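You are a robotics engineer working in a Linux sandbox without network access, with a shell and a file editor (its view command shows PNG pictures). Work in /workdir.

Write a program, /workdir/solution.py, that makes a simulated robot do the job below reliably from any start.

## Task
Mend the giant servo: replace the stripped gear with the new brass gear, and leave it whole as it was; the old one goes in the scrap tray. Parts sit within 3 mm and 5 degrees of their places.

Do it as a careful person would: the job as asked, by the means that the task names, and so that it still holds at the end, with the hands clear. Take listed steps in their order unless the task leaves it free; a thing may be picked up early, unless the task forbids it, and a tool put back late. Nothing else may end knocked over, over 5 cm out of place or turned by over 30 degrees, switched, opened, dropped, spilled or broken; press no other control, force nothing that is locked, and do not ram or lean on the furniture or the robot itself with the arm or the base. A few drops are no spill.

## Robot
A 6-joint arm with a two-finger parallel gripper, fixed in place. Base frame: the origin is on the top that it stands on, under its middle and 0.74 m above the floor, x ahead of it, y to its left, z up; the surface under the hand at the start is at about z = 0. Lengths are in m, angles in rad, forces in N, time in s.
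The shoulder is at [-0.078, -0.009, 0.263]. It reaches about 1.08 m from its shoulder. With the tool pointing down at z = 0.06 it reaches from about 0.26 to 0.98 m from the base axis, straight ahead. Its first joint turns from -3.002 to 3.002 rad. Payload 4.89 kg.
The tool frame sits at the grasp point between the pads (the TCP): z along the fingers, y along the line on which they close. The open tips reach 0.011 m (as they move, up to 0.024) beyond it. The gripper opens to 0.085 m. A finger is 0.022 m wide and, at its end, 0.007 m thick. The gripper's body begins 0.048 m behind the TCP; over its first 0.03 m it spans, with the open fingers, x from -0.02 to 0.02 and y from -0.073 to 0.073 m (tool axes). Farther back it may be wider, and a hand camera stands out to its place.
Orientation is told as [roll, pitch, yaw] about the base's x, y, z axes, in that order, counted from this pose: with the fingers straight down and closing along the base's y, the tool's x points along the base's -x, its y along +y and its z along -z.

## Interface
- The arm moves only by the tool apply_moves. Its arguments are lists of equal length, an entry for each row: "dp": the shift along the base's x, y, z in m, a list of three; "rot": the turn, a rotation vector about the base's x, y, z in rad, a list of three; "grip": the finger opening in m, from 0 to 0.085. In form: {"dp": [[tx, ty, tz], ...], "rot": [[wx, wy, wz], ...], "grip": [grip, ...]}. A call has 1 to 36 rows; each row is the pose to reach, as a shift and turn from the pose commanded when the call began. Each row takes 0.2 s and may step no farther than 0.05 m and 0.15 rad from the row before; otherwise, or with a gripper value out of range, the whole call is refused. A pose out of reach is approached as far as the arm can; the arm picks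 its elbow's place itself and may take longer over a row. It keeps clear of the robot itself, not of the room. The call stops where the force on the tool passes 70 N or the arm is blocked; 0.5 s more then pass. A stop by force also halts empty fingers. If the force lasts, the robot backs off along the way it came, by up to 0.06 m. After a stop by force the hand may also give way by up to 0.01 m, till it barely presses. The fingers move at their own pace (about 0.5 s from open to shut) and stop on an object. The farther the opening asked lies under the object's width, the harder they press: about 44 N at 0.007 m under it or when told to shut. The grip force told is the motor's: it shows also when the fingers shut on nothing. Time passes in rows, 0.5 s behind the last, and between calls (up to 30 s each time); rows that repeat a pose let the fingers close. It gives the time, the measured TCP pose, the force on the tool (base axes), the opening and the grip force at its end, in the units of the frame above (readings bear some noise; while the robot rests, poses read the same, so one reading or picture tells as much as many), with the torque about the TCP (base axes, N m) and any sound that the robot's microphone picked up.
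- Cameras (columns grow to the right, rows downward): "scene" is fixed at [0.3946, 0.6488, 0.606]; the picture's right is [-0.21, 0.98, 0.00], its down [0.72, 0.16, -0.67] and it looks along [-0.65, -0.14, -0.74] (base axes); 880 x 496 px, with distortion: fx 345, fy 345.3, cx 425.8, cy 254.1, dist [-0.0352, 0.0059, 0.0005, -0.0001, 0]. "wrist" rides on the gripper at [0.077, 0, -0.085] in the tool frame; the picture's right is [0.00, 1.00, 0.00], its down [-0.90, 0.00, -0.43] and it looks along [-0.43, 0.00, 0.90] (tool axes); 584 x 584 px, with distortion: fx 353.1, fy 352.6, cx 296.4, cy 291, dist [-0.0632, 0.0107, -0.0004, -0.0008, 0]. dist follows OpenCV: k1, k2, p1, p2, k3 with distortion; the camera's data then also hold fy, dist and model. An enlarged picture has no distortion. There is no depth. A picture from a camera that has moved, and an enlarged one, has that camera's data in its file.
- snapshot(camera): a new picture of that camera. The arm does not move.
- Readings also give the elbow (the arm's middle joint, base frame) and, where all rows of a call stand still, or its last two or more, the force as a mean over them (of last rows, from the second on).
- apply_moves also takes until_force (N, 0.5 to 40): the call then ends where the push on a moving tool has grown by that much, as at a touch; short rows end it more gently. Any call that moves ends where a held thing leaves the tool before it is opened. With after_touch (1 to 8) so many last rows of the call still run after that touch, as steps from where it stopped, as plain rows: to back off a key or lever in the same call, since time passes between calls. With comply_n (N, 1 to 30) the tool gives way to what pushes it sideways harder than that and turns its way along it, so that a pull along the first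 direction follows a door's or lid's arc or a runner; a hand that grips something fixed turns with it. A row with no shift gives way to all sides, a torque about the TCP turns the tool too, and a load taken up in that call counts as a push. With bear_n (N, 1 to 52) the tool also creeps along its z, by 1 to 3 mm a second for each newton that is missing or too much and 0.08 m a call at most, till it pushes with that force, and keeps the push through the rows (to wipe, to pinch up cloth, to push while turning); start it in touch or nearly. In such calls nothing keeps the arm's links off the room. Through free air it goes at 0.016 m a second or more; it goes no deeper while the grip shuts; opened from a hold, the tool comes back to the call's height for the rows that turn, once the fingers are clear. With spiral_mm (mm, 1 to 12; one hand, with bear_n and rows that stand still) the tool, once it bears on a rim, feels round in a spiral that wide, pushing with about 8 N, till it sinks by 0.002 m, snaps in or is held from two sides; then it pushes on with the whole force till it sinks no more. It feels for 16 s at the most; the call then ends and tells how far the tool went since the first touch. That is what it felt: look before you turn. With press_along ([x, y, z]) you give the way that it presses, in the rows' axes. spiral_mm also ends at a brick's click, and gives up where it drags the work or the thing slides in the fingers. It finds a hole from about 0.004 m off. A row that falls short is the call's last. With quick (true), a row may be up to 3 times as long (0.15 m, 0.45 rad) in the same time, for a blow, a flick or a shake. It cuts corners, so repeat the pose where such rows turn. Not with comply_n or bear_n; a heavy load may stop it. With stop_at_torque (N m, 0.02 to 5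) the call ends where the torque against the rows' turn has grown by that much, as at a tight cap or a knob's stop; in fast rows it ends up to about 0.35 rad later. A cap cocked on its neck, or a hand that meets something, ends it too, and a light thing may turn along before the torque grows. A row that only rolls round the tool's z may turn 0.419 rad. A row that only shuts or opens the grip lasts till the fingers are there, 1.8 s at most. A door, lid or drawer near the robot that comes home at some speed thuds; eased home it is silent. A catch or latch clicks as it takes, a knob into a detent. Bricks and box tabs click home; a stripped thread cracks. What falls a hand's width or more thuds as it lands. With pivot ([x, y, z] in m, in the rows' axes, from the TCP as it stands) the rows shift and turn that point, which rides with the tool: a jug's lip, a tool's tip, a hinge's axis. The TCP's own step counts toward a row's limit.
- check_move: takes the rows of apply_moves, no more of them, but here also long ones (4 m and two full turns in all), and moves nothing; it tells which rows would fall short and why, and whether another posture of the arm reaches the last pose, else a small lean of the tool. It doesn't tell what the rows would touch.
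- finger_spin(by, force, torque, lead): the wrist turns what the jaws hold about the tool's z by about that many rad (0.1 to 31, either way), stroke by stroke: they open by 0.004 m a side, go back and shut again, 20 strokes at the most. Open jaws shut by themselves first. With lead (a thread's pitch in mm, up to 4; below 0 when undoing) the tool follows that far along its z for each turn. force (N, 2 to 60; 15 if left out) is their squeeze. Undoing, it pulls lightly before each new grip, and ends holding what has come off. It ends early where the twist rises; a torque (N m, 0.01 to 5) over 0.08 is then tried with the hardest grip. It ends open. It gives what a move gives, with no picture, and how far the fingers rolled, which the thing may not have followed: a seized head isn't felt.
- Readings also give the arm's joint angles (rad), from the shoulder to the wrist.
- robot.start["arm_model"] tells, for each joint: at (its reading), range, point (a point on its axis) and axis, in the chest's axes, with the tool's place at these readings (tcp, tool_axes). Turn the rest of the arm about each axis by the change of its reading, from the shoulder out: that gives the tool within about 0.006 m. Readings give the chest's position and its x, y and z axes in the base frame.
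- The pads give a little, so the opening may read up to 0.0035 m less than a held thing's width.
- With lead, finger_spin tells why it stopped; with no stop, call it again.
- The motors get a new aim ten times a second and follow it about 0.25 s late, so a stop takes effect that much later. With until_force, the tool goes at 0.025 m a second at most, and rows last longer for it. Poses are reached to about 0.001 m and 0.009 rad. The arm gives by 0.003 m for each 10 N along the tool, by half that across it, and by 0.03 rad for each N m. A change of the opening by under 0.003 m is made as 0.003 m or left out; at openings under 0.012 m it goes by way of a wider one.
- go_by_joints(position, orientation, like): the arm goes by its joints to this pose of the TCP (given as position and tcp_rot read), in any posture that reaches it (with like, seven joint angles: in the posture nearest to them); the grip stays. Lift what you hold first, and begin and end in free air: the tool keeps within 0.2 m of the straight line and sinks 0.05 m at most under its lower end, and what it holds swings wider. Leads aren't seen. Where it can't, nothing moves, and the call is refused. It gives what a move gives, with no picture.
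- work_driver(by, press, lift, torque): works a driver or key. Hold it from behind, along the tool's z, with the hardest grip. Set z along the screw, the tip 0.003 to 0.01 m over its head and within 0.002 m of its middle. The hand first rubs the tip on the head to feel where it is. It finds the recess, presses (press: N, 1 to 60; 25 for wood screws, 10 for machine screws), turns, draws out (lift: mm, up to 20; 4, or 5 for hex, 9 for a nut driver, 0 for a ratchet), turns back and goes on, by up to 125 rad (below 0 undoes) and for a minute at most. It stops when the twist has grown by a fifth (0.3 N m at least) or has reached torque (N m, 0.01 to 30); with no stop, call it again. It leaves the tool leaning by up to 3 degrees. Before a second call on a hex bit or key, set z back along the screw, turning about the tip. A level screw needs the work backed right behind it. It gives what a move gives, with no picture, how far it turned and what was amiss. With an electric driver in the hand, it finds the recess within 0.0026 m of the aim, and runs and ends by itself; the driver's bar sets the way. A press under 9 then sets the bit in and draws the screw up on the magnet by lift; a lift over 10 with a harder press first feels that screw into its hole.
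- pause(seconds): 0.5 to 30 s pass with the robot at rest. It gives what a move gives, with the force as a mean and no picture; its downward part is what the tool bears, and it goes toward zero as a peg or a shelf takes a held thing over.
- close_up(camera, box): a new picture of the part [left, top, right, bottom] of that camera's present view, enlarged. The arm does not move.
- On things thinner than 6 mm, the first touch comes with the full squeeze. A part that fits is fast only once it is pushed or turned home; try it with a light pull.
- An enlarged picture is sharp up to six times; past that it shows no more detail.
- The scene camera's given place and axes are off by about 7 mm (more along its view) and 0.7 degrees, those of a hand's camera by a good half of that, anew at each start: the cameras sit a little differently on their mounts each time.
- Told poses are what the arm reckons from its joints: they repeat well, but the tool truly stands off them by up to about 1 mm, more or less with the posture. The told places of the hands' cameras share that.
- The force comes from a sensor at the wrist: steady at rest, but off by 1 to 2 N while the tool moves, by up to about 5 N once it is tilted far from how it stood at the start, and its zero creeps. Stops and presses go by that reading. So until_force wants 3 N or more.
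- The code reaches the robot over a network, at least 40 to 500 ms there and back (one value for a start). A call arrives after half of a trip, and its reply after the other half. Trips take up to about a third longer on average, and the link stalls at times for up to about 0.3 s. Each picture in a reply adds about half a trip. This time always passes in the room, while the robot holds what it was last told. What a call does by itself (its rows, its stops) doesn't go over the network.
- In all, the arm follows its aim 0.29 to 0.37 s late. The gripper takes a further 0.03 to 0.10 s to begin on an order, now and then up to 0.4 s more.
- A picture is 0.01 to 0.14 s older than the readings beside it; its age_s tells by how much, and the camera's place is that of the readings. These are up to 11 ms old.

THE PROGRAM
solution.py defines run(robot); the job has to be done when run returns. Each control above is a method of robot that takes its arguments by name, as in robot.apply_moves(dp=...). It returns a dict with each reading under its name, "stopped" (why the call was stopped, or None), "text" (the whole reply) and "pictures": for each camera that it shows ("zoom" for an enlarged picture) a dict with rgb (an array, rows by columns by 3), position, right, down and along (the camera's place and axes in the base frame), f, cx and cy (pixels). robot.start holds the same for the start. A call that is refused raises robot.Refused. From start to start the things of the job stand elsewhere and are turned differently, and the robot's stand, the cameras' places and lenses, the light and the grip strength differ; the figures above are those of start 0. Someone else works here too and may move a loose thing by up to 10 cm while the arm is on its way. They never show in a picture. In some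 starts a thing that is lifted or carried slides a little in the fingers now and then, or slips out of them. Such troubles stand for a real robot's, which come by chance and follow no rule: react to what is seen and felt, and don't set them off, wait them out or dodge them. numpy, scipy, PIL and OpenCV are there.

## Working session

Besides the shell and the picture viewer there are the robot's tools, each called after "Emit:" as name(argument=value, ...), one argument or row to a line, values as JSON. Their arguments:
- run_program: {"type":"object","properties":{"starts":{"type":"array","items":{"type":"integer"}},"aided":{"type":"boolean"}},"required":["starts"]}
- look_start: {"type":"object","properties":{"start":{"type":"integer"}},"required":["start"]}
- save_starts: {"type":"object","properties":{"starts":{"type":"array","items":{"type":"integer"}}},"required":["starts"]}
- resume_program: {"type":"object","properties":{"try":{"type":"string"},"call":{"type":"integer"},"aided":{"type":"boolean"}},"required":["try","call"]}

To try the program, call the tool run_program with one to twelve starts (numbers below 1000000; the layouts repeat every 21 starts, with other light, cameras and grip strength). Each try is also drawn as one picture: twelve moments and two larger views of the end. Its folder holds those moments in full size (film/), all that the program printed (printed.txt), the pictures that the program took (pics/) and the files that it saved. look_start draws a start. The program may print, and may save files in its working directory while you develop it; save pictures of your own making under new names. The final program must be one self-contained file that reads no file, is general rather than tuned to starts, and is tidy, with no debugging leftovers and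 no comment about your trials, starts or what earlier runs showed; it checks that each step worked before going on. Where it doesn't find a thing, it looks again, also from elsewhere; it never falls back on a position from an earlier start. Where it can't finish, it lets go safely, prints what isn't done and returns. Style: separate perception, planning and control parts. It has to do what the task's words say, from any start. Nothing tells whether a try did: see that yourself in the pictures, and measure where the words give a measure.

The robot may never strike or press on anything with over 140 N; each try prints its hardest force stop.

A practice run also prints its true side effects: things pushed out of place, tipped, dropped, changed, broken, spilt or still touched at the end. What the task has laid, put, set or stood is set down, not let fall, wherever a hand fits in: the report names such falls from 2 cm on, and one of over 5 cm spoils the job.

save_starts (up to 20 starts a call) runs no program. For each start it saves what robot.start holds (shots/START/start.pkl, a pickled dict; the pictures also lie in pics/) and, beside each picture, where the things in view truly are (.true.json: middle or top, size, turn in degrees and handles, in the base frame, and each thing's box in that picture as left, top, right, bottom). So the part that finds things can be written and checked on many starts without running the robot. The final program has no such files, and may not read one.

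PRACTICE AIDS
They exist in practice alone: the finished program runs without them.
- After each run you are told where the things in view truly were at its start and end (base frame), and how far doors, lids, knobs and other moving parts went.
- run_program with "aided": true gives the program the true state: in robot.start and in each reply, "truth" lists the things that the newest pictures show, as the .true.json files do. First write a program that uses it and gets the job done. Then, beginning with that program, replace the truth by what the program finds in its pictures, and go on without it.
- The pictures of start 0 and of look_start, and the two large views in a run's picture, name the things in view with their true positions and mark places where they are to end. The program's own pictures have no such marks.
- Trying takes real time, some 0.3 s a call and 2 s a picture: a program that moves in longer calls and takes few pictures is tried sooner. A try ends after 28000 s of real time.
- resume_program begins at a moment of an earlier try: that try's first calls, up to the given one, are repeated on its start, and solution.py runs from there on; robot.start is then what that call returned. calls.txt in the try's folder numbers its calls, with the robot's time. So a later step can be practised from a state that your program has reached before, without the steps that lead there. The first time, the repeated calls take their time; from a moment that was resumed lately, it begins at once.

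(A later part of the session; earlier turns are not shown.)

View /tmp/a.png

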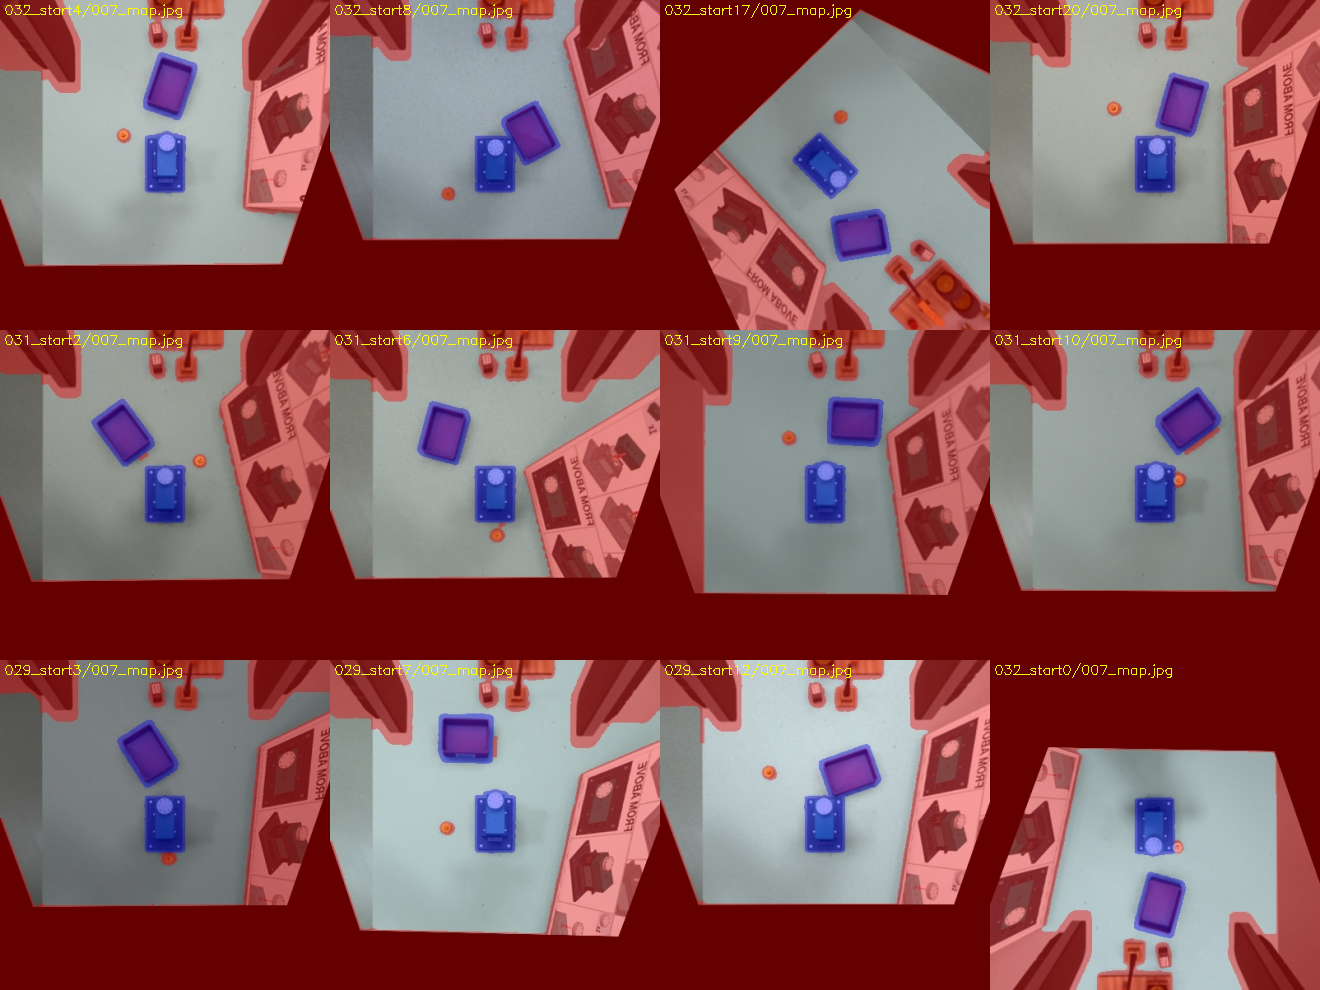

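Emit:
run_program(
  starts=[1,3,7,11,12,13,14,19],
  aided=true,
)

```text
start 1: the program ran to its end; ended at 769 s after 453 calls; force stops 0; side effects: none; picture: runs/033_start1/film.png
truly, at the start (base frame, m): new brass gear middle [0.505, -0.003, 0.006], turned 10.0 degrees; gear cover middle [0.52, -0.057, 0.063], turned 0.0 degrees; horn disc middle [0.543, -0.057, 0.081], turned 0.0 degrees; scrap tray top [0.651, 0.003, 0.004], turned -83.0 degrees; servo leaflet middle [0.51, 0.215, 0.133], turned -3.0 degrees
truly, at the end (base frame, m): gear cover middle [0.52, -0.057, 0.063], turned 0.0 degrees; horn disc middle [0.543, -0.057, 0.081], turned 1.0 degrees; stripped gear middle [0.65, 0.003, 0.01], turned 0.0 degrees; scrap tray top [0.651, 0.003, 0.004], turned -83.0 degrees; scrap tray middle [0.651, 0.003, 0.011], turned -83.0 degrees; servo leaflet middle [0.51, 0.215, 0.133], turned -3.0 degrees; rover aerial middle [0.827, -0.005, 0.044], turned 0.0 degrees; aerial block middle [0.827, -0.005, 0.007], turned 0.0 degrees; rover receiver middle [0.833, -0.077, 0.008], turned -10.0 degrees; rover wheel middle [0.905, -0.06, 0.032], turned -157.0 degrees
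Trying again, since the output gear slipped out of the fingers.
Trying again, since the brass gear slipped out of the fingers.
Trying again, since the brass gear slipped out of the fingers.
Trying again, since the brass gear slipped out of the fingers.
Trying again, since the brass gear slipped out of the fingers.
The servo is mended and the stripped gear is in the scrap tray.
t 768.4 pics 107 cpu 120

start 3: the program ran to its end; ended at 912 s after 481 calls; force stops 0; side effects: servo gear worn was dropped, not set down; picture: runs/033_start3/film.png
truly, at the start (base frame, m): new brass gear middle [0.702, -0.487, -0.054], turned 63.0 degrees; gear cover middle [0.693, -0.57, 0.003], turned -90.0 degrees; horn disc middle [0.693, -0.593, 0.021], turned -90.0 degrees; scrap tray top [0.654, -0.735, -0.056], turned -122.0 degrees
truly, at the end (base frame, m): gear cover middle [0.693, -0.57, 0.003], turned -90.0 degrees; horn disc middle [0.693, -0.593, 0.021], turned -92.0 degrees; stripped gear middle [0.645, -0.727, -0.05], turned -83.0 degrees; scrap tray top [0.654, -0.735, -0.056], turned -122.0 degrees; scrap tray middle [0.654, -0.735, -0.049], turned -122.0 degrees; servo leaflet middle [1.001, -0.541, 0.073], turned -85.0 degrees; rover aerial middle [0.745, -0.877, -0.016], turned -90.0 degrees; aerial block middle [0.745, -0.877, -0.053], turned -90.0 degrees; rover receiver middle [0.673, -0.883, -0.052], turned -100.0 degrees; rover wheel middle [0.69, -0.955, -0.028], turned 113.0 degrees
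Trying again, since the gear cover slipped out of the fingers.
Trying again, since the gear cover slipped out of the fingers.
Trying again, since the output gear slipped out of the fingers.
Trying again, since the stripped gear slipped out of the fingers.
Trying again, since the stripped gear slipped out of the fingers.
The servo is mended and the stripped gear is in the scrap tray.
t 912.1 pics 111 cpu 148

start 7: the program ran to its end; ended at 469 s after 313 calls; force stops 0; side effects: none; picture: runs/033_start7/film.png
truly, at the start (base frame, m): new brass gear middle [0.576, -0.561, -0.054], turned 93.0 degrees; gear cover middle [0.693, -0.57, 0.003], turned -90.0 degrees; horn disc middle [0.693, -0.593, 0.021], turned -90.0 degrees; scrap tray top [0.624, -0.771, -0.056], turned -178.0 degrees
truly, at the end (base frame, m): gear cover middle [0.693, -0.57, 0.003], turned -90.0 degrees; horn disc middle [0.693, -0.593, 0.021], turned -91.0 degrees; stripped gear middle [0.609, -0.757, -0.05], turned -89.0 degrees; scrap tray top [0.624, -0.771, -0.056], turned -178.0 degrees; scrap tray middle [0.624, -0.771, -0.049], turned -178.0 degrees; servo leaflet middle [0.954, -0.465, 0.073], turned -78.0 degrees; rover aerial middle [0.745, -0.877, -0.016], turned -90.0 degrees; aerial block middle [0.745, -0.877, -0.053], turned -90.0 degrees; rover receiver middle [0.673, -0.883, -0.052], turned -100.0 degrees; rover wheel middle [0.69, -0.955, -0.028], turned 113.0 degrees
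Trying again, since the horn disc slipped out of the fingers.
Trying again, since the output gear slipped out of the fingers.
Trying again, since the output gear slipped out of the fingers.
Trying again, since the brass gear slipped out of the fingers.
Trying again, since the output gear slipped out of the fingers.
The servo is mended and the stripped gear is in the scrap tray.
t 468.5 pics 74 cpu 86

start 11: the program ran to its end; ended at 675 s after 451 calls; force stops 0; side effects: none; picture: runs/033_start11/film.png
truly, at the start (base frame, m): new brass gear middle [0.289, 0.606, 0.006], turned 160.0 degrees; gear cover middle [0.257, 0.52, 0.063], turned 90.0 degrees; horn disc middle [0.257, 0.543, 0.081], turned 90.0 degrees; scrap tray top [0.259, 0.701, 0.004], turned 107.0 degrees; scrap tray middle [0.259, 0.701, 0.011], turned 107.0 degrees; servo leaflet middle [-0.014, 0.539, 0.133], turned 111.0 degrees; rover receiver middle [0.277, 0.833, 0.008], turned 80.0 degrees
truly, at the end (base frame, m): gear cover middle [0.257, 0.52, 0.063], turned 90.0 degrees; horn disc middle [0.257, 0.543, 0.081], turned 89.0 degrees; stripped gear middle [0.257, 0.706, 0.01], turned 74.0 degrees; scrap tray top [0.257, 0.708, 0.004], turned 103.0 degrees; scrap tray middle [0.257, 0.708, 0.011], turned 103.0 degrees; servo leaflet middle [-0.014, 0.539, 0.133], turned 111.0 degrees; rover aerial middle [0.205, 0.827, 0.044], turned 90.0 degrees; aerial block middle [0.205, 0.827, 0.007], turned 90.0 degrees; rover receiver middle [0.277, 0.833, 0.008], turned 80.0 degrees; rover wheel middle [0.26, 0.905, 0.032], turned -67.0 degrees
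Trying again, since the gear cover slipped out of the fingers.
Trying again, since the output gear slipped out of the fingers.
Trying again, since the stripped gear slipped out of the fingers.
Trying again, since the brass gear slipped out of the fingers.
Trying again, since the output gear slipped out of the fingers.
The servo is mended and the stripped gear is in the scrap tray.
t 674.5 pics 103 cpu 108

start 12: the program ran to its end; ended at 414 s after 299 calls; force stops 0; side effects: none; picture: runs/033_start12/film.png
truly, at the start (base frame, m): new brass gear middle [0.558, -0.696, -0.054], turned 59.0 degrees; gear cover middle [0.693, -0.57, 0.003], turned -90.0 degrees; horn disc middle [0.693, -0.593, 0.021], turned -90.0 degrees; scrap tray top [0.753, -0.691, -0.056], turned -19.0 degrees
truly, at the end (base frame, m): gear cover middle [0.693, -0.57, 0.003], turned -90.0 degrees; horn disc middle [0.693, -0.593, 0.021], turned -90.0 degrees; stripped gear middle [0.742, -0.675, -0.05], turned -88.0 degrees; scrap tray top [0.753, -0.691, -0.056], turned -19.0 degrees; scrap tray middle [0.753, -0.691, -0.049], turned -19.0 degrees; servo leaflet middle [0.999, -0.561, 0.073], turned -81.0 degrees; rover aerial middle [0.745, -0.877, -0.016], turned -90.0 degrees; aerial block middle [0.745, -0.877, -0.053], turned -90.0 degrees; rover receiver middle [0.673, -0.883, -0.052], turned -100.0 degrees; rover wheel middle [0.69, -0.955, -0.028], turned 113.0 degrees
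Trying again, since the horn disc slipped out of the fingers.
Trying again, since the horn disc slipped out of the fingers.
Trying again, since the horn disc slipped out of the fingers.
The servo is mended and the stripped gear is in the scrap tray.
t 413.5 pics 67 cpu 40

start 13: the program ran to its end; ended at 531 s after 320 calls; force stops 0; side effects: none; picture: runs/033_start13/film.png
truly, at the start (base frame, m): new brass gear middle [0.156, 0.663, 0.006], turned -54.0 degrees; gear cover middle [0.257, 0.52, 0.063], turned 90.0 degrees; horn disc middle [0.257, 0.543, 0.081], turned 90.0 degrees; scrap tray top [0.33, 0.699, 0.004], turned 156.0 degrees; scrap tray middle [0.33, 0.699, 0.011], turned 156.0 degrees
truly, at the end (base frame, m): gear cover middle [0.257, 0.52, 0.063], turned 90.0 degrees; horn disc middle [0.257, 0.543, 0.081], turned 91.0 degrees; stripped gear middle [0.33, 0.699, 0.01], turned 90.0 degrees; scrap tray top [0.33, 0.699, 0.004], turned 156.0 degrees; scrap tray middle [0.33, 0.699, 0.011], turned 156.0 degrees; servo leaflet middle [-0.009, 0.438, 0.133], turned 99.0 degrees; rover aerial middle [0.205, 0.827, 0.044], turned 90.0 degrees; aerial block middle [0.205, 0.827, 0.007], turned 90.0 degrees; rover receiver middle [0.277, 0.833, 0.008], turned 80.0 degrees; rover wheel middle [0.26, 0.905, 0.032], turned -67.0 degrees
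Trying again, since the horn disc slipped out of the fingers.
Trying again, since the gear cover slipped out of the fingers.
Trying again, since the output gear slipped out of the fingers.
Trying again, since the brass gear slipped out of the fingers.
Trying again, since the brass gear slipped out of the fingers.
The servo is mended and the stripped gear is in the scrap tray.
t 530.9 pics 76 cpu 67

start 14: the program ran to its end; ended at 755 s after 525 calls; force stops 0; side effects: servo gear worn was dropped, not set down; picture: runs/033_start14/film.png
truly, at the start (base frame, m): new brass gear middle [0.501, -0.804, -0.054], turned -103.0 degrees; gear cover middle [0.543, -0.62, 0.003], turned -90.0 degrees; horn disc middle [0.543, -0.643, 0.021], turned -90.0 degrees; scrap tray top [0.648, -0.691, -0.056], turned 31.0 degrees
truly, at the end (base frame, m): gear cover middle [0.543, -0.62, 0.003], turned -90.0 degrees; horn disc middle [0.543, -0.643, 0.021], turned -91.0 degrees; stripped gear middle [0.648, -0.692, -0.05], turned -90.0 degrees; scrap tray top [0.648, -0.691, -0.056], turned 31.0 degrees; scrap tray middle [0.648, -0.691, -0.049], turned 31.0 degrees; servo leaflet middle [0.852, -0.634, 0.073], turned -97.0 degrees; rover aerial middle [0.595, -0.927, -0.016], turned -90.0 degrees; aerial block middle [0.595, -0.927, -0.053], turned -90.0 degrees; rover receiver middle [0.523, -0.933, -0.052], turned -100.0 degrees; rover wheel middle [0.54, -1.005, -0.028], turned 113.0 degrees
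Trying again, since the gear cover slipped out of the fingers.
Trying again, since the stripped gear slipped out of the fingers.
Trying again, since the stripped gear slipped out of the fingers.
Trying again, since the brass gear slipped out of the fingers.
Trying again, since the output gear slipped out of the fingers.
The servo is mended and the stripped gear is in the scrap tray.
t 754.5 pics 140 cpu 132

start 19: the program ran to its end; ended at 825 s after 468 calls; force stops 0; side effects: none; picture: runs/033_start19/film.png
truly, at the start (base frame, m): new brass gear middle [0.33, -0.488, 0.006], turned 11.0 degrees; gear cover middle [0.327, -0.408, 0.063], turned -45.0 degrees; horn disc middle [0.344, -0.424, 0.081], turned -45.0 degrees; scrap tray top [0.476, -0.482, 0.004], turned 42.0 degrees
truly, at the end (base frame, m): gear cover middle [0.327, -0.408, 0.063], turned -45.0 degrees; horn disc middle [0.343, -0.424, 0.081], turned -46.0 degrees; stripped gear middle [0.476, -0.482, 0.01], turned -44.0 degrees; scrap tray top [0.476, -0.482, 0.004], turned 42.0 degrees; scrap tray middle [0.476, -0.482, 0.011], turned 42.0 degrees; servo leaflet middle [0.557, -0.257, 0.133], turned -52.0 degrees; rover aerial middle [0.581, -0.588, 0.044], turned -45.0 degrees; aerial block middle [0.581, -0.588, 0.007], turned -45.0 degrees; rover receiver middle [0.534, -0.644, 0.008], turned -55.0 degrees; rover wheel middle [0.597, -0.682, 0.032], turned 158.0 degrees
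Trying again, since the output gear slipped out of the fingers.
Trying again, since the stripped gear slipped out of the fingers.
Trying again, since the brass gear slipped out of the fingers.
Trying again, since the brass gear slipped out of the fingers.
Trying again, since the brass gear slipped out of the fingers.
The servo is mended and the stripped gear is in the scrap tray.
t 825.0 pics 107 cpu 129
```

```bash
cd /workdir/dev && cat build.sh && ./build.sh clean && wc /workdir/solution.py && awk 'length>120' /workdir/solution.py | wc -l && python3 -m pyflakes /workdir/solution.py 2>&1 | head; grep -n "open(\|pickle\|truth\|imwrite\|np.save\|import " /workdir/solution.py
```

```text
#!/bin/bash
# build.sh [harness]
cd /workdir/dev
python3 - "$@" <<'PY'
import glob,sys
s='\n\n'.join(open(f).read() for f in sorted(glob.glob('src/*.py')))
open('sol.py','w').write(s)
if len(sys.argv)>1:
    if sys.argv[1]!='clean': s+='\n\n'+''.join(open(f).read() for f in sys.argv[1:])
    open('../solution.py','w').write(s)
PY
 2034 11553 98198 /workdir/solution.py
0
python3.13: No module named pyflakes
9:from contextlib import suppress
10:from dataclasses import dataclass
11:from functools import cached_property, lru_cache
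12:from itertools import product
14:import cv2
15:import numpy as np
16:from scipy.optimize import least_squares
17:from scipy.spatial.transform import Rotation
901:    def lies_open(self, point):
```

```bash
cd /workdir && sed -n 1,700p solution.py
```

```text
"""Mends the giant servo: swaps the stripped gear for the brass one and puts the old one in the scrap tray.

Models      the shapes of the servo, its parts, the tray and the hand
Perception  fits those shapes to the edges in the pictures and maps the free table
Planning    picks grips, parking spots and ways that the arm reaches and that touch nothing
Control     moves the arm and works the cameras
Job         takes the servo apart, swaps the gear and puts it together, checking each step
"""
from contextlib import suppress
from dataclasses import dataclass
from functools import cached_property, lru_cache
from itertools import product

import cv2
import numpy as np
from scipy.optimize import least_squares
from scipy.spatial.transform import Rotation

MM = 0.001
DEG = np.pi / 180
UP = np.array([0.0, 0.0, 1.0])


# ======================================================================= Geometry

def turn(vector):
    return Rotation.from_rotvec(vector).as_matrix()


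def turn_vector(matrix):
    return Rotation.from_matrix(matrix).as_rotvec()


def turn_z(angle):
    return turn(UP * angle)


def unit(vector):
    return vector / np.maximum(np.linalg.norm(vector, axis=-1, keepdims=True), 1e-12)


def wrap(angle, period=2 * np.pi):
    return (angle + period / 2) % period - period / 2


class Pose:
    """A rigid placement: position p and rotation matrix R."""

    def __init__(self, p=(0, 0, 0), R=None):
        self.p = np.array(p, float)
        self.R = np.eye(3) if R is None else np.array(R, float)

    def __matmul__(self, other):
        return Pose(self(other.p), self.R @ other.R)

    def __call__(self, points):
        return np.asarray(points, float) @ self.R.T + self.p

    def inverse(self):
        return Pose(-self.p @ self.R, self.R.T)

    def shifted(self, shift):
        return Pose(self.p + shift, self.R)

    def nudged(self, step):
        """Shifted by step[:3] and turned about its origin by step[3:], in its own axes."""
        return self @ Pose(step[:3], turn(step[3:]))

    def raised(self, height):
        return self.shifted(UP * height)

    def leaned(self, R):
        """Turned about its origin by a rotation given in the outer axes."""
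        return Pose(self.p, R @ self.R)

    def upright(self):
        return Pose(self.p, turn_z(self.yaw))

    def near(self, other, shift=0.003, angle=15 * DEG):
        error = self.inverse() @ other
        return np.linalg.norm(error.p) < shift and np.linalg.norm(turn_vector(error.R)) < angle

    @property
    def stands(self):
        return self.tilt < 5 * DEG

    @property
    def yaw(self):
        return np.arctan2(self.R[1, 0] - self.R[0, 1], self.R[0, 0] + self.R[1, 1])

    @property
    def tilt(self):
        return np.arccos(np.clip(self.R[2, 2], -1, 1))


# ======================================================================= Models

class Shape:
    """Edges to be matched to a picture and solids that hide them. Sizes are given in mm."""

    def __init__(self, pitch=1.0):
        self.pitch = pitch
        self.points, self.tangents, self.faces = np.zeros((3, 0, 3))
        self.boxes, self.cylinders, self.outlined = [], [], []

    def _add(self, points, tangents, face):
        self.points = np.vstack([self.points, points * MM])
        self.tangents = np.vstack([self.tangents, unit(np.broadcast_to(tangents, points.shape))])
        self.faces = np.vstack([self.faces, np.tile(UP * face, (len(points), 1))])

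    def line(self, a, b, face=0):
        a, b = np.array(a, float), np.array(b, float)
        count = max(1, round(np.linalg.norm(b - a) / self.pitch))
        self._add(a + np.outer((np.arange(count) + 0.5) / count, b - a), b - a, face)

    def circle(self, radius, z, at=(0, 0), face=0, count=12):
        count = max(count, round(2 * np.pi * radius / self.pitch))
        angle = np.arange(count) * 2 * np.pi / count
        cos, sin, zero = np.cos(angle), np.sin(angle), np.zeros(count)
        self._add(np.c_[at[0] + radius * cos, at[1] + radius * sin, zero + z], np.c_[-sin, cos, zero], face)

    def rectangle(self, length, width, z, corner=0.0):
        x, y = length / 2, width / 2
        for side in (-1, 1):
            self.line((corner - x, side * y, z), (x - corner, side * y, z))
            self.line((side * x, corner - y, z), (side * x, y - corner, z))

    def frame(self, length, width, low, high):
        """The twelve edges of a box."""
        self.rectangle(length, width, low)
        self.rectangle(length, width, high)
        for x in (-length / 2, length / 2):
            for y in (-width / 2, width / 2):
                self.line((x, y, low), (x, y, high))

    def block(self, length, width, low, high, at=(0, 0)):
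        self.boxes.append((np.array([at[0] - length / 2, at[1] - width / 2, low]) * MM,
                           np.array([at[0] + length / 2, at[1] + width / 2, high]) * MM))

    def rod(self, radius, low, high, at=(0, 0), rims=(), outline=False):
        self.cylinders.append(np.array([*at, radius, low, high]) * MM)
        if outline:
            self.outlined.append(self.cylinders[-1])
        for z in rims:
            self.circle(radius, z, at)

    def teeth(self, count, tip, root, low, high, faces, ridges):
        """A spur gear, with the outline of its upper (1) and lower (-1) face and perhaps its teeth's ridges."""
        self.rod((tip + root) / 2, low, high)
        step = 2 * np.pi / count
        profile = [(0.0, root), (0.16, tip), (0.44, tip), (0.6, root), (1.0, root)]
        for tooth in range(count):
            corners = [(r * np.cos((tooth + a) * step), r * np.sin((tooth + a) * step)) for a, r in profile]
            for face in faces:
                z = high if face > 0 else low
                for a, b in zip(corners, corners[1:]):
                    self.line((*a, z), (*b, z), face)
            for corner in corners[1:1 + ridges]:
                self.line((*corner, low), (*corner, high))

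    def distance(self, points):
        """How far each point, in the shape's frame, lies outside the solids."""
        gaps = [np.abs(points - (low + high) / 2) - (high - low) / 2 for low, high in self.boxes]
        gaps += [np.c_[np.linalg.norm(points[:, :2] - (x, y), axis=1) - radius,
                       np.abs(points[:, 2] - (low + high) / 2) - (high - low) / 2]
                 for x, y, radius, low, high in self.cylinders]
        return np.min([np.linalg.norm(np.maximum(g, 0), axis=1) + np.minimum(g.max(1), 0) for g in gaps], 0)

    def skins(self, spacing):
        """For each solid, points on its surface about so far apart."""
        def steps(low, high):
            return np.linspace(low, high, int((high - low) / spacing) + 2)

        for low, high in self.boxes:
            grid = np.stack(np.meshgrid(*map(steps, low, high)), -1).reshape(-1, 3)
            yield grid[((grid == low) | (grid == high)).any(1)]
        for x, y, radius, low, high in self.cylinders:
            angle, z = (a.ravel() for a in np.meshgrid(np.arange(16) * np.pi / 8, steps(low, high)))
            yield np.c_[x + radius * np.cos(angle), y + radius * np.sin(angle), z]

    @cached_property
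    def surface(self):
        return np.vstack(list(self.skins(0.008)))

    def hides(self, points, eye, skin=0.15 * MM):
        """Which of the points lie behind a solid, seen from the eye; all in the shape's frame."""
        ray = eye - points
        ray[np.abs(ray) < 1e-9] = 1e-9
        hidden = np.zeros(len(points), bool)
        for low, high in self.boxes:
            a, b = (low + skin - points) / ray, (high - skin - points) / ray
            hidden |= np.maximum(np.minimum(a, b).max(1), 0) < np.minimum(np.maximum(a, b).min(1), 1)
        flat = (ray[:, :2] ** 2).sum(1)
        for x, y, radius, low, high in self.cylinders:
            offset = points[:, :2] - (x, y)
            middle = -(offset * ray[:, :2]).sum(1) / flat
            half = np.sqrt(np.maximum(middle ** 2 - ((offset ** 2).sum(1) - (radius - skin) ** 2) / flat, 0))
            a, b = (low + skin - points[:, 2]) / ray[:, 2], (high - skin - points[:, 2]) / ray[:, 2]
            enter = np.maximum(np.maximum(middle - half, np.minimum(a, b)), 0)
            hidden |= enter < np.minimum(np.minimum(middle + half, np.maximum(a, b)), 1)
        return hidden

    def edges(self, eye):
        """Points and tangents of the edges that show from the eye, in the shape's frame."""
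        facing = (unit(eye - self.points) * self.faces).sum(1) >= 0.15 * np.abs(self.faces[:, 2])
        points, tangents = [self.points[facing]], [self.tangents[facing]]
        for x, y, radius, low, high in self.outlined:
            toward = eye[:2] - (x, y)
            if np.linalg.norm(toward) > 2 * radius:
                z = np.arange(low + self.pitch * MM / 2, high, self.pitch * MM)
                for side in (-1, 1):
                    angle = np.arctan2(toward[1], toward[0]) + side * np.arccos(radius / np.linalg.norm(toward))
                    points.append(np.c_[0 * z + x + radius * np.cos(angle), 0 * z + y + radius * np.sin(angle), z])
                    tangents.append(np.tile(UP, (len(z), 1)))
        points, tangents = np.vstack(points), np.vstack(tangents)
        shows = ~self.hides(points, eye)
        return points[shows], tangents[shows]


def case_shape():
    """The servo's case on its plate. The origin is on the table, x points toward the output shaft."""
    shape = Shape(1.2)
    shape.block(122, 82, 0, 8.5)
    shape.block(64, 60, 8, 24.5)
    shape.block(80, 38, 8, 52)
    shape.block(99, 34, 40, 44)
    shape.block(76, 34, 50, 54.5)
    shape.rod(11.6, 52, 56, (-11, 0))
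    shape.rod(5, 56, 61, (-11, 0))
    shape.rod(1.5, 52, 65, (-11, 0))
    shape.rod(1.5, 52, 70, (5, 0))
    shape.rod(1.7, 52, 60, (23, 0))
    shape.rectangle(122.1, 82.7, 9.0, corner=3)
    for x in (-1, 1):
        for y in (-1, 1):
            shape.circle(3.12, 9.75, (52.9 * x, 33 * y), count=32)
            shape.circle(2.16, 25.55, (20 * x, 24.6 * y), count=24)
    return shape


def add_cover(shape, z=0.0):
    shape.block(80, 38, z, z + 22)
    shape.frame(80, 38, z, z + 22)
    shape.circle(8.45, z + 22.55, (23, 0), face=1)
    shape.circle(5.0, z + 22.55, (23, 0), face=1)
    return shape


def add_horn(shape, x=0.0, z=0.0):
    shape.rod(16, z + 3.6, z + 10.5, (x, 0), rims=(z + 3.6, z + 10.5), outline=True)
    shape.rod(15.4, z + 10, z + 11.1, (x, 0))
    shape.rod(7, z, z + 3.6, (x, 0), rims=(z,))
    for angle in np.arange(8) * np.pi / 4:
        shape.circle(0.95, z + 11.1, (x + 12 * np.cos(angle), 12 * np.sin(angle)), face=1)
    return shape


def hollow_cover():
    shape = Shape(2.0)
    shape.block(80, 38, 20, 22)
    for side in (-1, 1):
        shape.block(2, 38, 0, 22, (side * 39, 0))
        shape.block(80, 2, 0, 22, (0, side * 18))
    shape.frame(80, 38, 0, 22)
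    shape.frame(75.6, 33.6, 0, 19.8)
    shape.circle(8.45, 22.55, (23, 0), face=1)
    for z, face in ((22.55, 1), (19.8, -1)):
        shape.circle(5.0, z, (23, 0), face)
    return shape


def bored_horn():
    shape = add_horn(Shape(0.8))
    shape.circle(4.2, 0, face=-1)
    return shape


def gear_shape(detail):
    shape = Shape(0.9)
    shape.teeth(30, 12.17, 10.98, 0, 4, faces=(-1, 1), ridges=2 * (detail > 1))
    if detail:
        shape.teeth(13, 5.67, 4.48, 4, 12.5, faces=(1,), ridges=2 * (detail > 1))
    else:
        shape.rod(5.1, 4, 12.5)
    shape.circle(1.8, 12.5, face=1, count=24)
    shape.circle(1.8, 0, face=-1, count=24)
    return shape


def output_shape(detail):
    shape = Shape(0.9)
    shape.teeth(34, 13.66, 12.46, 10.4, 15.4, faces=(-1, 1), ridges=2 * (detail > 1))
    if detail:
        shape.teeth(15, 3.33, 3.0, 23.2, 29.45, faces=(1,), ridges=1 * (detail > 1))
    else:
        shape.rod(3.2, 23.2, 29.45, rims=(29.45,), outline=True)
    shape.pitch = 0.3 if detail > 1 else shape.pitch
    shape.rod(4.08, 15.4, 23.2, rims=(23.2,), outline=True)
    shape.rod(5.5, 0, 10.4, rims=(0,), outline=True)
    shape.circle(2.8, 0, face=-1)
    return shape


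def tray_shape():
    shape = Shape(3.0)
    shape.block(109, 79, 0, 4)
    for side in (-1, 1):
        shape.block(4, 79, 0, 22, (side * 52.5, 0))
        shape.block(109, 4, 0, 22, (0, side * 37.5))
    for z in (0.5, 22):
        shape.rectangle(109, 79, z, corner=9)
    return shape


WIDEST = 0.085
FINGER_WIDTH = 0.022


def tip_reach(gap):
    """How far the fingertips lie beyond the TCP at an opening; they swing on links."""
    return np.sqrt(0.0572 ** 2 - (gap / 2 - 0.0055) ** 2) - 0.0329


@lru_cache(maxsize=64)
def hand_shape(gap):
    """The gripper at an opening, in the tool frame."""
    shape, half, tip = Shape(), gap / 2 / MM, tip_reach(gap) / MM
    for side in (-1, 1):
        shape.block(22, 7.5, tip - 38, tip, (0, side * (half + 3.75)))
        shape.block(27, 14, tip - 40, tip - 18, (0, side * (half + 14)))
        shape.block(39, 30, -50, tip - 40, (0, side * (half + 14)))
    shape.block(40, 2 * max(half + 31, 58), -78, -48)
    return shape


def wrist_shape():
    """The hand camera and the wrist, in the tool frame."""
    shape = Shape()
    shape.rod(45, -170, -78)
    shape.block(40, 40, -125, -78, (84, 0))
    shape.block(30, 40, -150, -105, (-55, 0))
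    shape.rod(62, -300, -170)
    return shape


@dataclass(eq=False)
class Hold:
    """Where the fingers hold a part; lengths are in m."""
    width: float         # the opening at which they hold it
    height: float        # of the middle of their contact, along the part's axis
    across: int = 1      # the part's axis along which they close, unless it is round

    @property
    def opening(self):
        return min(self.width + 0.010, WIDEST)

    def centre(self, pose):
        return pose((0, 0, self.height))


@dataclass(eq=False)
class Part:
    """A loose part. Its origin is in the middle of its foot and z is its axis; lengths are in m."""
    name: str
    plain: Shape         # without the small teeth, for a first rough match
    shape: Shape
    fallen: Shape        # with the edges that show when it lies on its side or back
    radius: float
    height: float
    period: float        # the smallest turn after which it fits as before
    seat: Pose           # its place in the servo
    engages: float       # how far it comes up before it is free of the servo
    hold: Hold           # for when it stands upright
    tips: float          # the height that the fingertips then go down to
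    rescues: tuple       # the holds for when it has fallen over
    rests: tuple         # the tilts in degrees at which it stays when let go, or settles upright
    sure: float          # the share of its edges that has to be met when it has fallen
    push: float = 0.0    # the force that snaps it home, if it needs one
    colour: str = ""
    any_turn: bool = False

    @property
    def round(self):
        return self.period < np.pi

    def middle(self, pose):
        return pose((0, 0, self.height / 2))

    def turned_like(self, pose, other):
< truncated lines 390-425 >
...es=(Hold(0.0378, 0.011), Hold(0.0798, 0.011, across=0)), rests=(0, 20, 35, 91, 180), sure=0.47,
             push=31, colour="teal")
OUTPUT_GEAR = Part("output gear", *map(output_shape, range(3)), radius=0.0137, height=0.0295, period=360 / 34 * DEG,
                   seat=Pose((0.023, 0, 0.052)), engages=0.009, hold=Hold(0.0254, 0.0129), tips=0.0075,
                   rescues=(Hold(0.0254, 0.0129), Hold(0.008, 0.021), Hold(0.011, 0.0045)), rests=(0, 10, 52, 126),
                   sure=0.33)
OLD_GEAR = gear("stripped gear", "")
NEW_GEAR = gear("brass gear", "brass")


# ======================================================================= Perception

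class View:
    """An undistorted picture and the pose of the camera that took it."""

    def __init__(self, picture):
        self.f, self.centre = picture["f"], np.array([picture["cx"], picture["cy"]])
        rgb = np.ascontiguousarray(picture["rgb"])
        if picture.get("dist") is not None:
            lens = np.array([[self.f, 0, self.centre[0]], [0, picture.get("fy", self.f), self.centre[1]], [0, 0, 1]])
            ideal = lens.copy()
            ideal[1, 1] = self.f
            rgb = cv2.undistort(rgb, lens, np.array(picture["dist"], float), None, ideal)
        self.rgb = rgb.astype(np.float32)
        self.size = np.array(rgb.shape[1::-1])
        axes = np.array([picture["right"], picture["down"], picture["along"]]).T
        self.pose = Pose(picture["position"], Rotation.from_matrix(axes).as_matrix())
        self.tool = None
        self.covers = []
        self._gradients, self._fields = {}, {}

    def project(self, points, pose=None):
        local = (pose or self.pose).inverse()(points)
        return local[..., :2] / np.maximum(local[..., 2:], 1e-3) * self.f + self.centre

    def rays(self, pixels):
        flat = (np.asarray(pixels, float) - self.centre) / self.f
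        return np.concatenate([flat, np.ones_like(flat[..., :1])], -1) @ self.pose.R.T

    def at_height(self, pixels, z):
        rays = self.rays(pixels)
        return self.pose.p + rays * (z - self.pose.p[2]) / np.minimum(rays[..., 2:], -1e-3)

    def scale(self, point):
        """Pixels to the metre at a point."""
        return self.f / max(self.pose.inverse()(point)[2], 1e-3)

    def contains(self, pixels, margin=0):
        return ((pixels >= margin) & (pixels <= self.size - 1 - margin)).all(-1)

    def gradients(self, blur):
        """Each colour's gradients, scaled to the height of the step that makes them, and its local level."""
        if blur not in self._gradients:
            smooth = cv2.GaussianBlur(self.rgb, (0, 0), float(np.hypot(blur, 0.6)))
            gain = float(np.hypot(blur, 1.0) * 2.5 / 8)
            self._gradients[blur] = (cv2.Sobel(smooth, cv2.CV_32F, 1, 0) * gain,
                                     cv2.Sobel(smooth, cv2.CV_32F, 0, 1) * gain, smooth + 40)
        return self._gradients[blur]

    def directions(self, blur, grain=False):
        """Edge direction as a doubled angle, with a length near 1 on a clear edge, at every blur-th pixel.

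        With grain, fine edges are pooled over the blur rather than smoothed away by it.
        """
        if (blur, grain) not in self._fields:
            gx, gy, level = self.gradients(1 if grain else blur)
            gx, gy = gx / level, gy / level
            tensor = np.dstack([(a * b).mean(2) for a, b in ((gx, gx), (gy, gy), (gx, gy))])
            xx, yy, xy = np.moveaxis(cv2.GaussianBlur(tensor, (0, 0), blur) if grain else tensor, 2, 0)
            norm = xx + yy + (0.02 if grain else 0.04) ** 2 + 0.15 * cv2.GaussianBlur(xx + yy, (0, 0), 2.5 * blur)
            self._fields[blur, grain] = (np.dstack([xx - yy, 2 * xy]) / norm[..., None])[::blur, ::blur].copy()
        return self._fields[blur, grain]


def sample(image, pixels):
    pixels = np.asarray(pixels, np.float32)
    return cv2.remap(image, pixels[..., 0], pixels[..., 1], cv2.INTER_LINEAR)


def outline(view, shape, pose, covers=()):
    """The edge points of a placed shape that show in a view, with their pixels and normals there."""
    points, tangents = shape.edges(pose.inverse()(view.pose.p))
    world = pose(points)
    pixels = view.project(world)
    along = view.project(pose(points + tangents * 1e-4)) - pixels
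    shows = view.contains(pixels, 4) & (np.linalg.norm(along, axis=1) > 0.25e-4 * view.scale(pose.p))
    for cover, where in [*view.covers, *covers]:
        back = where.inverse()
        shows &= ~cover.hides(back(world), back(view.pose.p), skin=-0.4 * MM)
    return points[shows], pixels[shows], unit(along[shows])[:, ::-1] * (1, -1)


def find_edges(view, pixels, normals, reach, blur):
    """For each pixel, the offset along its normal to the likeliest edge, and how clear that is (0 to 1)."""
    offsets = np.arange(-np.ceil(reach) - 1, np.ceil(reach) + 1.1, 0.5)
    spots = pixels[:, None] + offsets[:, None] * normals[:, None]
    gx, gy, level = (sample(image, spots) for image in view.gradients(blur))
    gx, gy = gx / level.mean(1, keepdims=True), gy / level.mean(1, keepdims=True)
    nx, ny = normals[:, 0, None, None], normals[:, 1, None, None]
    across = np.sqrt(((gx * nx + gy * ny) ** 2).mean(2))
    aligned = across ** 2 / ((gx ** 2 + gy ** 2).mean(2) + 1e-9)
    left, middle, right = across[:, :-2], across[:, 1:-1], across[:, 2:]
    clear = ((middle >= left) & (middle > right)) * aligned[:, 1:-1] ** 3 * middle ** 2 / (middle ** 2 + 0.04 ** 2)
    best = np.argmax(clear * middle ** 0.3 * np.exp(-(offsets[1:-1] / reach) ** 2), 1)
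    pick = np.arange(len(pixels)), best
    bend = np.minimum(left[pick] - 2 * middle[pick] + right[pick], -1e-9)
    return offsets[1:-1][best] + np.clip(0.25 * (left[pick] - right[pick]) / bend, -0.25, 0.25), clear[pick]


def adjust(scene, spread, reaches, blur=1.2):
    """Fits parameters to the pictures' edges.

    scene(x) lists (view, camera pose, shape, pose, covers) for the parameters x, spread is how far each
    of them is expected to be from 0, and reaches is how far to look for an edge in each round, in pixels.
    Returns the parameters and, for each item of the scene, the share of its edges that were met.
    """
    spread = np.asarray(spread, float)
    x = np.zeros(len(spread))
    for reach in reaches:
        found = []
        for view, camera, shape, pose, covers in scene(x * spread):
            view.pose = camera
            points, pixels, normals = outline(view, shape, pose, covers)
            offset, clear = find_edges(view, pixels, normals, reach, blur) if len(points) else np.zeros((2, 0))
            found.append((points, pixels + offset[:, None] * normals, normals, clear))

        def misses(x):
            return [((view.project(pose(points), camera) - goals) * normals).sum(1)
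                    for (view, camera, _, pose, _), (points, goals, normals, _) in zip(scene(x * spread), found)]

        clear = np.concatenate([item[3] for item in found])
        start = np.concatenate(misses(x))
        slope = np.array([np.concatenate(misses(x + 1e-3 * e)) - start for e in np.eye(len(x))]).T * 1e3
        step = np.zeros(len(x))
        for _ in range(6):
            weight = clear / (1 + ((start + slope @ step) / max(0.4 * reach, 1.0)) ** 2) ** 2
            step = -np.linalg.solve(slope.T * weight @ slope + np.eye(len(x)), slope.T @ (weight * start) + x)
        x = x + step
    met = []
    for (_, camera, shape, pose, _), (*_, clear), miss in zip(scene(x * spread), found, misses(x)):
        expected = max(len(miss), 0.3 * len(shape.edges(pose.inverse()(camera.p))[0]), 20)
        met.append(float(np.sum(clear * np.exp(-(miss / 1.6) ** 4)) / expected))
    return x * spread, met


def shift_scores(view, shape, pose, radius, blur, covers=(), grain=False):
    """How well a placed shape lies on the picture for each shift within a radius.

    Radius and blur are lengths at the shape. With grain, the scores of different attitudes can be compared.
    Returns the scores, with no shift in the middle, and the pixels from one to the next.
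    """
    scale = view.scale(pose.p)
    stride = max(1, round(blur * scale))
    reach = int(radius * scale / stride) + 1
    _, pixels, normals = outline(view, shape, pose, covers)
    if len(pixels) < 20:
        return np.zeros((1, 1), np.float32), stride
    cells = np.rint(pixels / stride).astype(int)
    low, high = cells.min(0), cells.max(0)
    stencil = np.zeros((*(high - low + 1)[::-1], 2), np.float32)
    np.add.at(stencil, tuple((cells - low).T[::-1]),
              np.c_[normals[:, 0] ** 2 - normals[:, 1] ** 2, 2 * normals[:, 0] * normals[:, 1]])
    field = cv2.copyMakeBorder(view.directions(stride, grain), *[reach + 1] * 4, cv2.BORDER_CONSTANT)
    window = field[low[1] + 1:high[1] + 2 * reach + 2, low[0] + 1:high[0] + 2 * reach + 2]
    weight = np.linalg.norm(cv2.GaussianBlur(np.pad(stencil, [(4, 4), (4, 4), (0, 0)]), (0, 0), 2)) if grain else 0
    return cv2.matchTemplate(window, stencil, cv2.TM_CCORR) / (weight or len(pixels)), stride


def match(view, shape, guesses, radius, blur, covers=()):
    """Slides each guess sideways to where it fits best; (score, pose) pairs, the best first."""
    matches = []
    for pose in guesses:
        scores, stride = shift_scores(view, shape, pose, radius, blur, covers)
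        _, score, _, cell = cv2.minMaxLoc(scores)
        shift = (np.array(cell) - len(scores) // 2) * stride
        anchor = pose(shape.points.mean(0))
        matches.append((score, pose.shifted(view.at_height(view.project(anchor) + shift, anchor[2]) - anchor)))
    return sorted(matches, key=lambda item: -item[0])


def refine(views, shape, pose, spread, reach, covers=(), axes=np.eye(3)):
    """Fits a pose to the edges within reach. spread is for shifts along and turns about the given axes."""
    def moved(x):
        return Pose(pose.p + axes @ x[:3], turn(axes @ x[3:]) @ pose.R)

    pixels = reach * views[0].scale(pose.p)
    x, met = adjust(lambda x: [(view, view.pose, shape, moved(x), covers) for view in views], spread,
                    [max(2.0, pixels * share) for share in (1, 0.8, 0.6, 0.45, 0.3, 0.2, 0.2)])
    return float(np.mean(met)), moved(x)


def spun(pose, span, step):
    """The pose turned about its axis in steps over a span."""
    count = int(np.ceil(span / step))
    return [pose @ Pose(R=turn_z(angle)) for angle in (np.arange(count) - count // 2) * span / count]


def find_part(view, part, guess, radius, spread, covers=(), axes=np.eye(3)):
    """The share of its edges met and the pose of a part within a radius of a guess, turned most like the guess."""
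    blur, guesses = 0.012 * part.radius, spun(guess, part.period, 3 * DEG)
    results = []
    for _, pose in match(view, part.plain, guesses, radius, 2 * blur, covers if radius < 0.015 else ())[:3]:
        if part.plain is not part.shape:
            pose = refine([view], part.plain, pose, spread, 1 * MM, covers, axes)[1]
            pose = match(view, part.shape, spun(pose, 2 * np.pi, part.period + 1e-9), 0.4 * MM, blur, covers)[0][1]
        results.append(refine([view], part.shape, pose, spread, 6 * blur, covers, axes))
    met, pose = max(results, key=lambda item: item[0])
    return met, part.turned_like(pose, guess)


def find_standing(view, part, guess, radius, bench):
    """The share of its edges met and the pose of a part that stands within a radius of a guess."""
    met, pose = find_part(view, part, guess, radius, (0.003, 0.003, 0.002, 0.005, 0.005, 0.1), bench.bodies(but=part))
    return met * (right_colour(view, part, pose) and bench.admits(part, pose)), pose


def find_held(view, load):
    """The share of its edges met and the pose in the tool frame of a part that may have slid in the fingers."""
    spread, results = (0.003, 0.0005, 0.003, 0.02, 0.1, 0.1), []
    centre = Pose(load.hold.centre(load.held))
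    for pitch in np.array([0, 10, -10, 20, -20, 32, -32]) * DEG:
        guess = view.tool @ centre @ Pose(R=turn((0, pitch, 0))) @ centre.inverse() @ load.held
        results.append(find_part(view, load.part, guess, 0.007, spread, axes=view.tool.R))
        if results[-1][0] > 0.5:
            break
    met, pose = max(results, key=lambda item: item[0])
    ray = unit(pose.p - view.pose.p)
    depth_doubt = np.clip((view.tool(load.held.p) - pose.p) @ ray, -0.6 * MM, 0.6 * MM)
    return met, view.tool.inverse() @ pose.shifted(ray * depth_doubt)


def attitudes(part):
    """Rotations spread over all the ways in which a part may lie."""
    step = 15 if part.round else 20
    for tilt in np.arange(0, 181, step) * DEG:
        for heading in np.linspace(0, 2 * np.pi, max(1, round(360 * np.sin(tilt) / step)), endpoint=False):
            for spin in np.arange(0, 1 if part.round else 180, step) * DEG:
                yield turn_z(heading) @ turn((0, tilt, 0)) @ turn_z(spin)


class Lattice:
    """Points round a centre at which the middle of a part may lie, and where they show in several views."""

    def __init__(self, views, part, centre, radius, rise, blur):
        self.views, self.part, self.centre, self.blur = views, part, centre, blur
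        self.radius = 1.2 * radius + 0.5 * rise
        across, up = (np.arange(-half, half + 1e-9, max(1.5 * blur, radius / 30)) for half in (radius, rise))
        self.points = centre + np.stack(np.meshgrid(across, across, up), -1).reshape(len(across), -1, 3)
        self.shifts = [(view.project(self.points) - view.project(centre)).astype(np.float32) for view in views]

    def best(self, R, peaked=False):
        """The evidence of all the views for the part in an attitude, and its pose, at the best of the points.

        With peaked, evidence counts little if it is as good a bit to one side, as it is along a long edge.
        """
        pose, total = Pose(self.centre - R[:, 2] * self.part.height / 2, R), 0
        aside = int(0.35 * self.part.radius / self.blur)
        ring = cv2.circle(np.zeros((2 * aside + 1,) * 2, np.uint8), (aside, aside), aside, 1)
        for view, shifts in zip(self.views, self.shifts):
            scores, stride = shift_scores(view, self.part.fallen, pose, self.radius, self.blur, grain=True)
            if peaked and len(scores) > 1:
                scores -= 0.8 * cv2.dilate(scores, ring)
            total = total + sample(scores, shifts / stride + len(scores) // 2)
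        return float(total.max()), pose.shifted(self.points.reshape(-1, 3)[total.argmax()] - self.centre)


def home_in(views, part, pose):
    """Turns a rough pose of a fallen part by ever smaller steps to where the evidence is strongest."""
    blur, axes = 0.045 * part.radius, np.eye(3)[:2 if part.round else 3]
    for step in np.array([8, 8, 4, 2]) * DEG:
        lattice = Lattice(views, part, part.middle(pose), 6 * blur, 6 * blur, blur)
        turns = [np.zeros(3), *(step * axes), *(-step * axes)]
        pose = max((lattice.best(pose.R @ turn(vector)) for vector in turns), key=lambda item: item[0])[1]
    return pose
```

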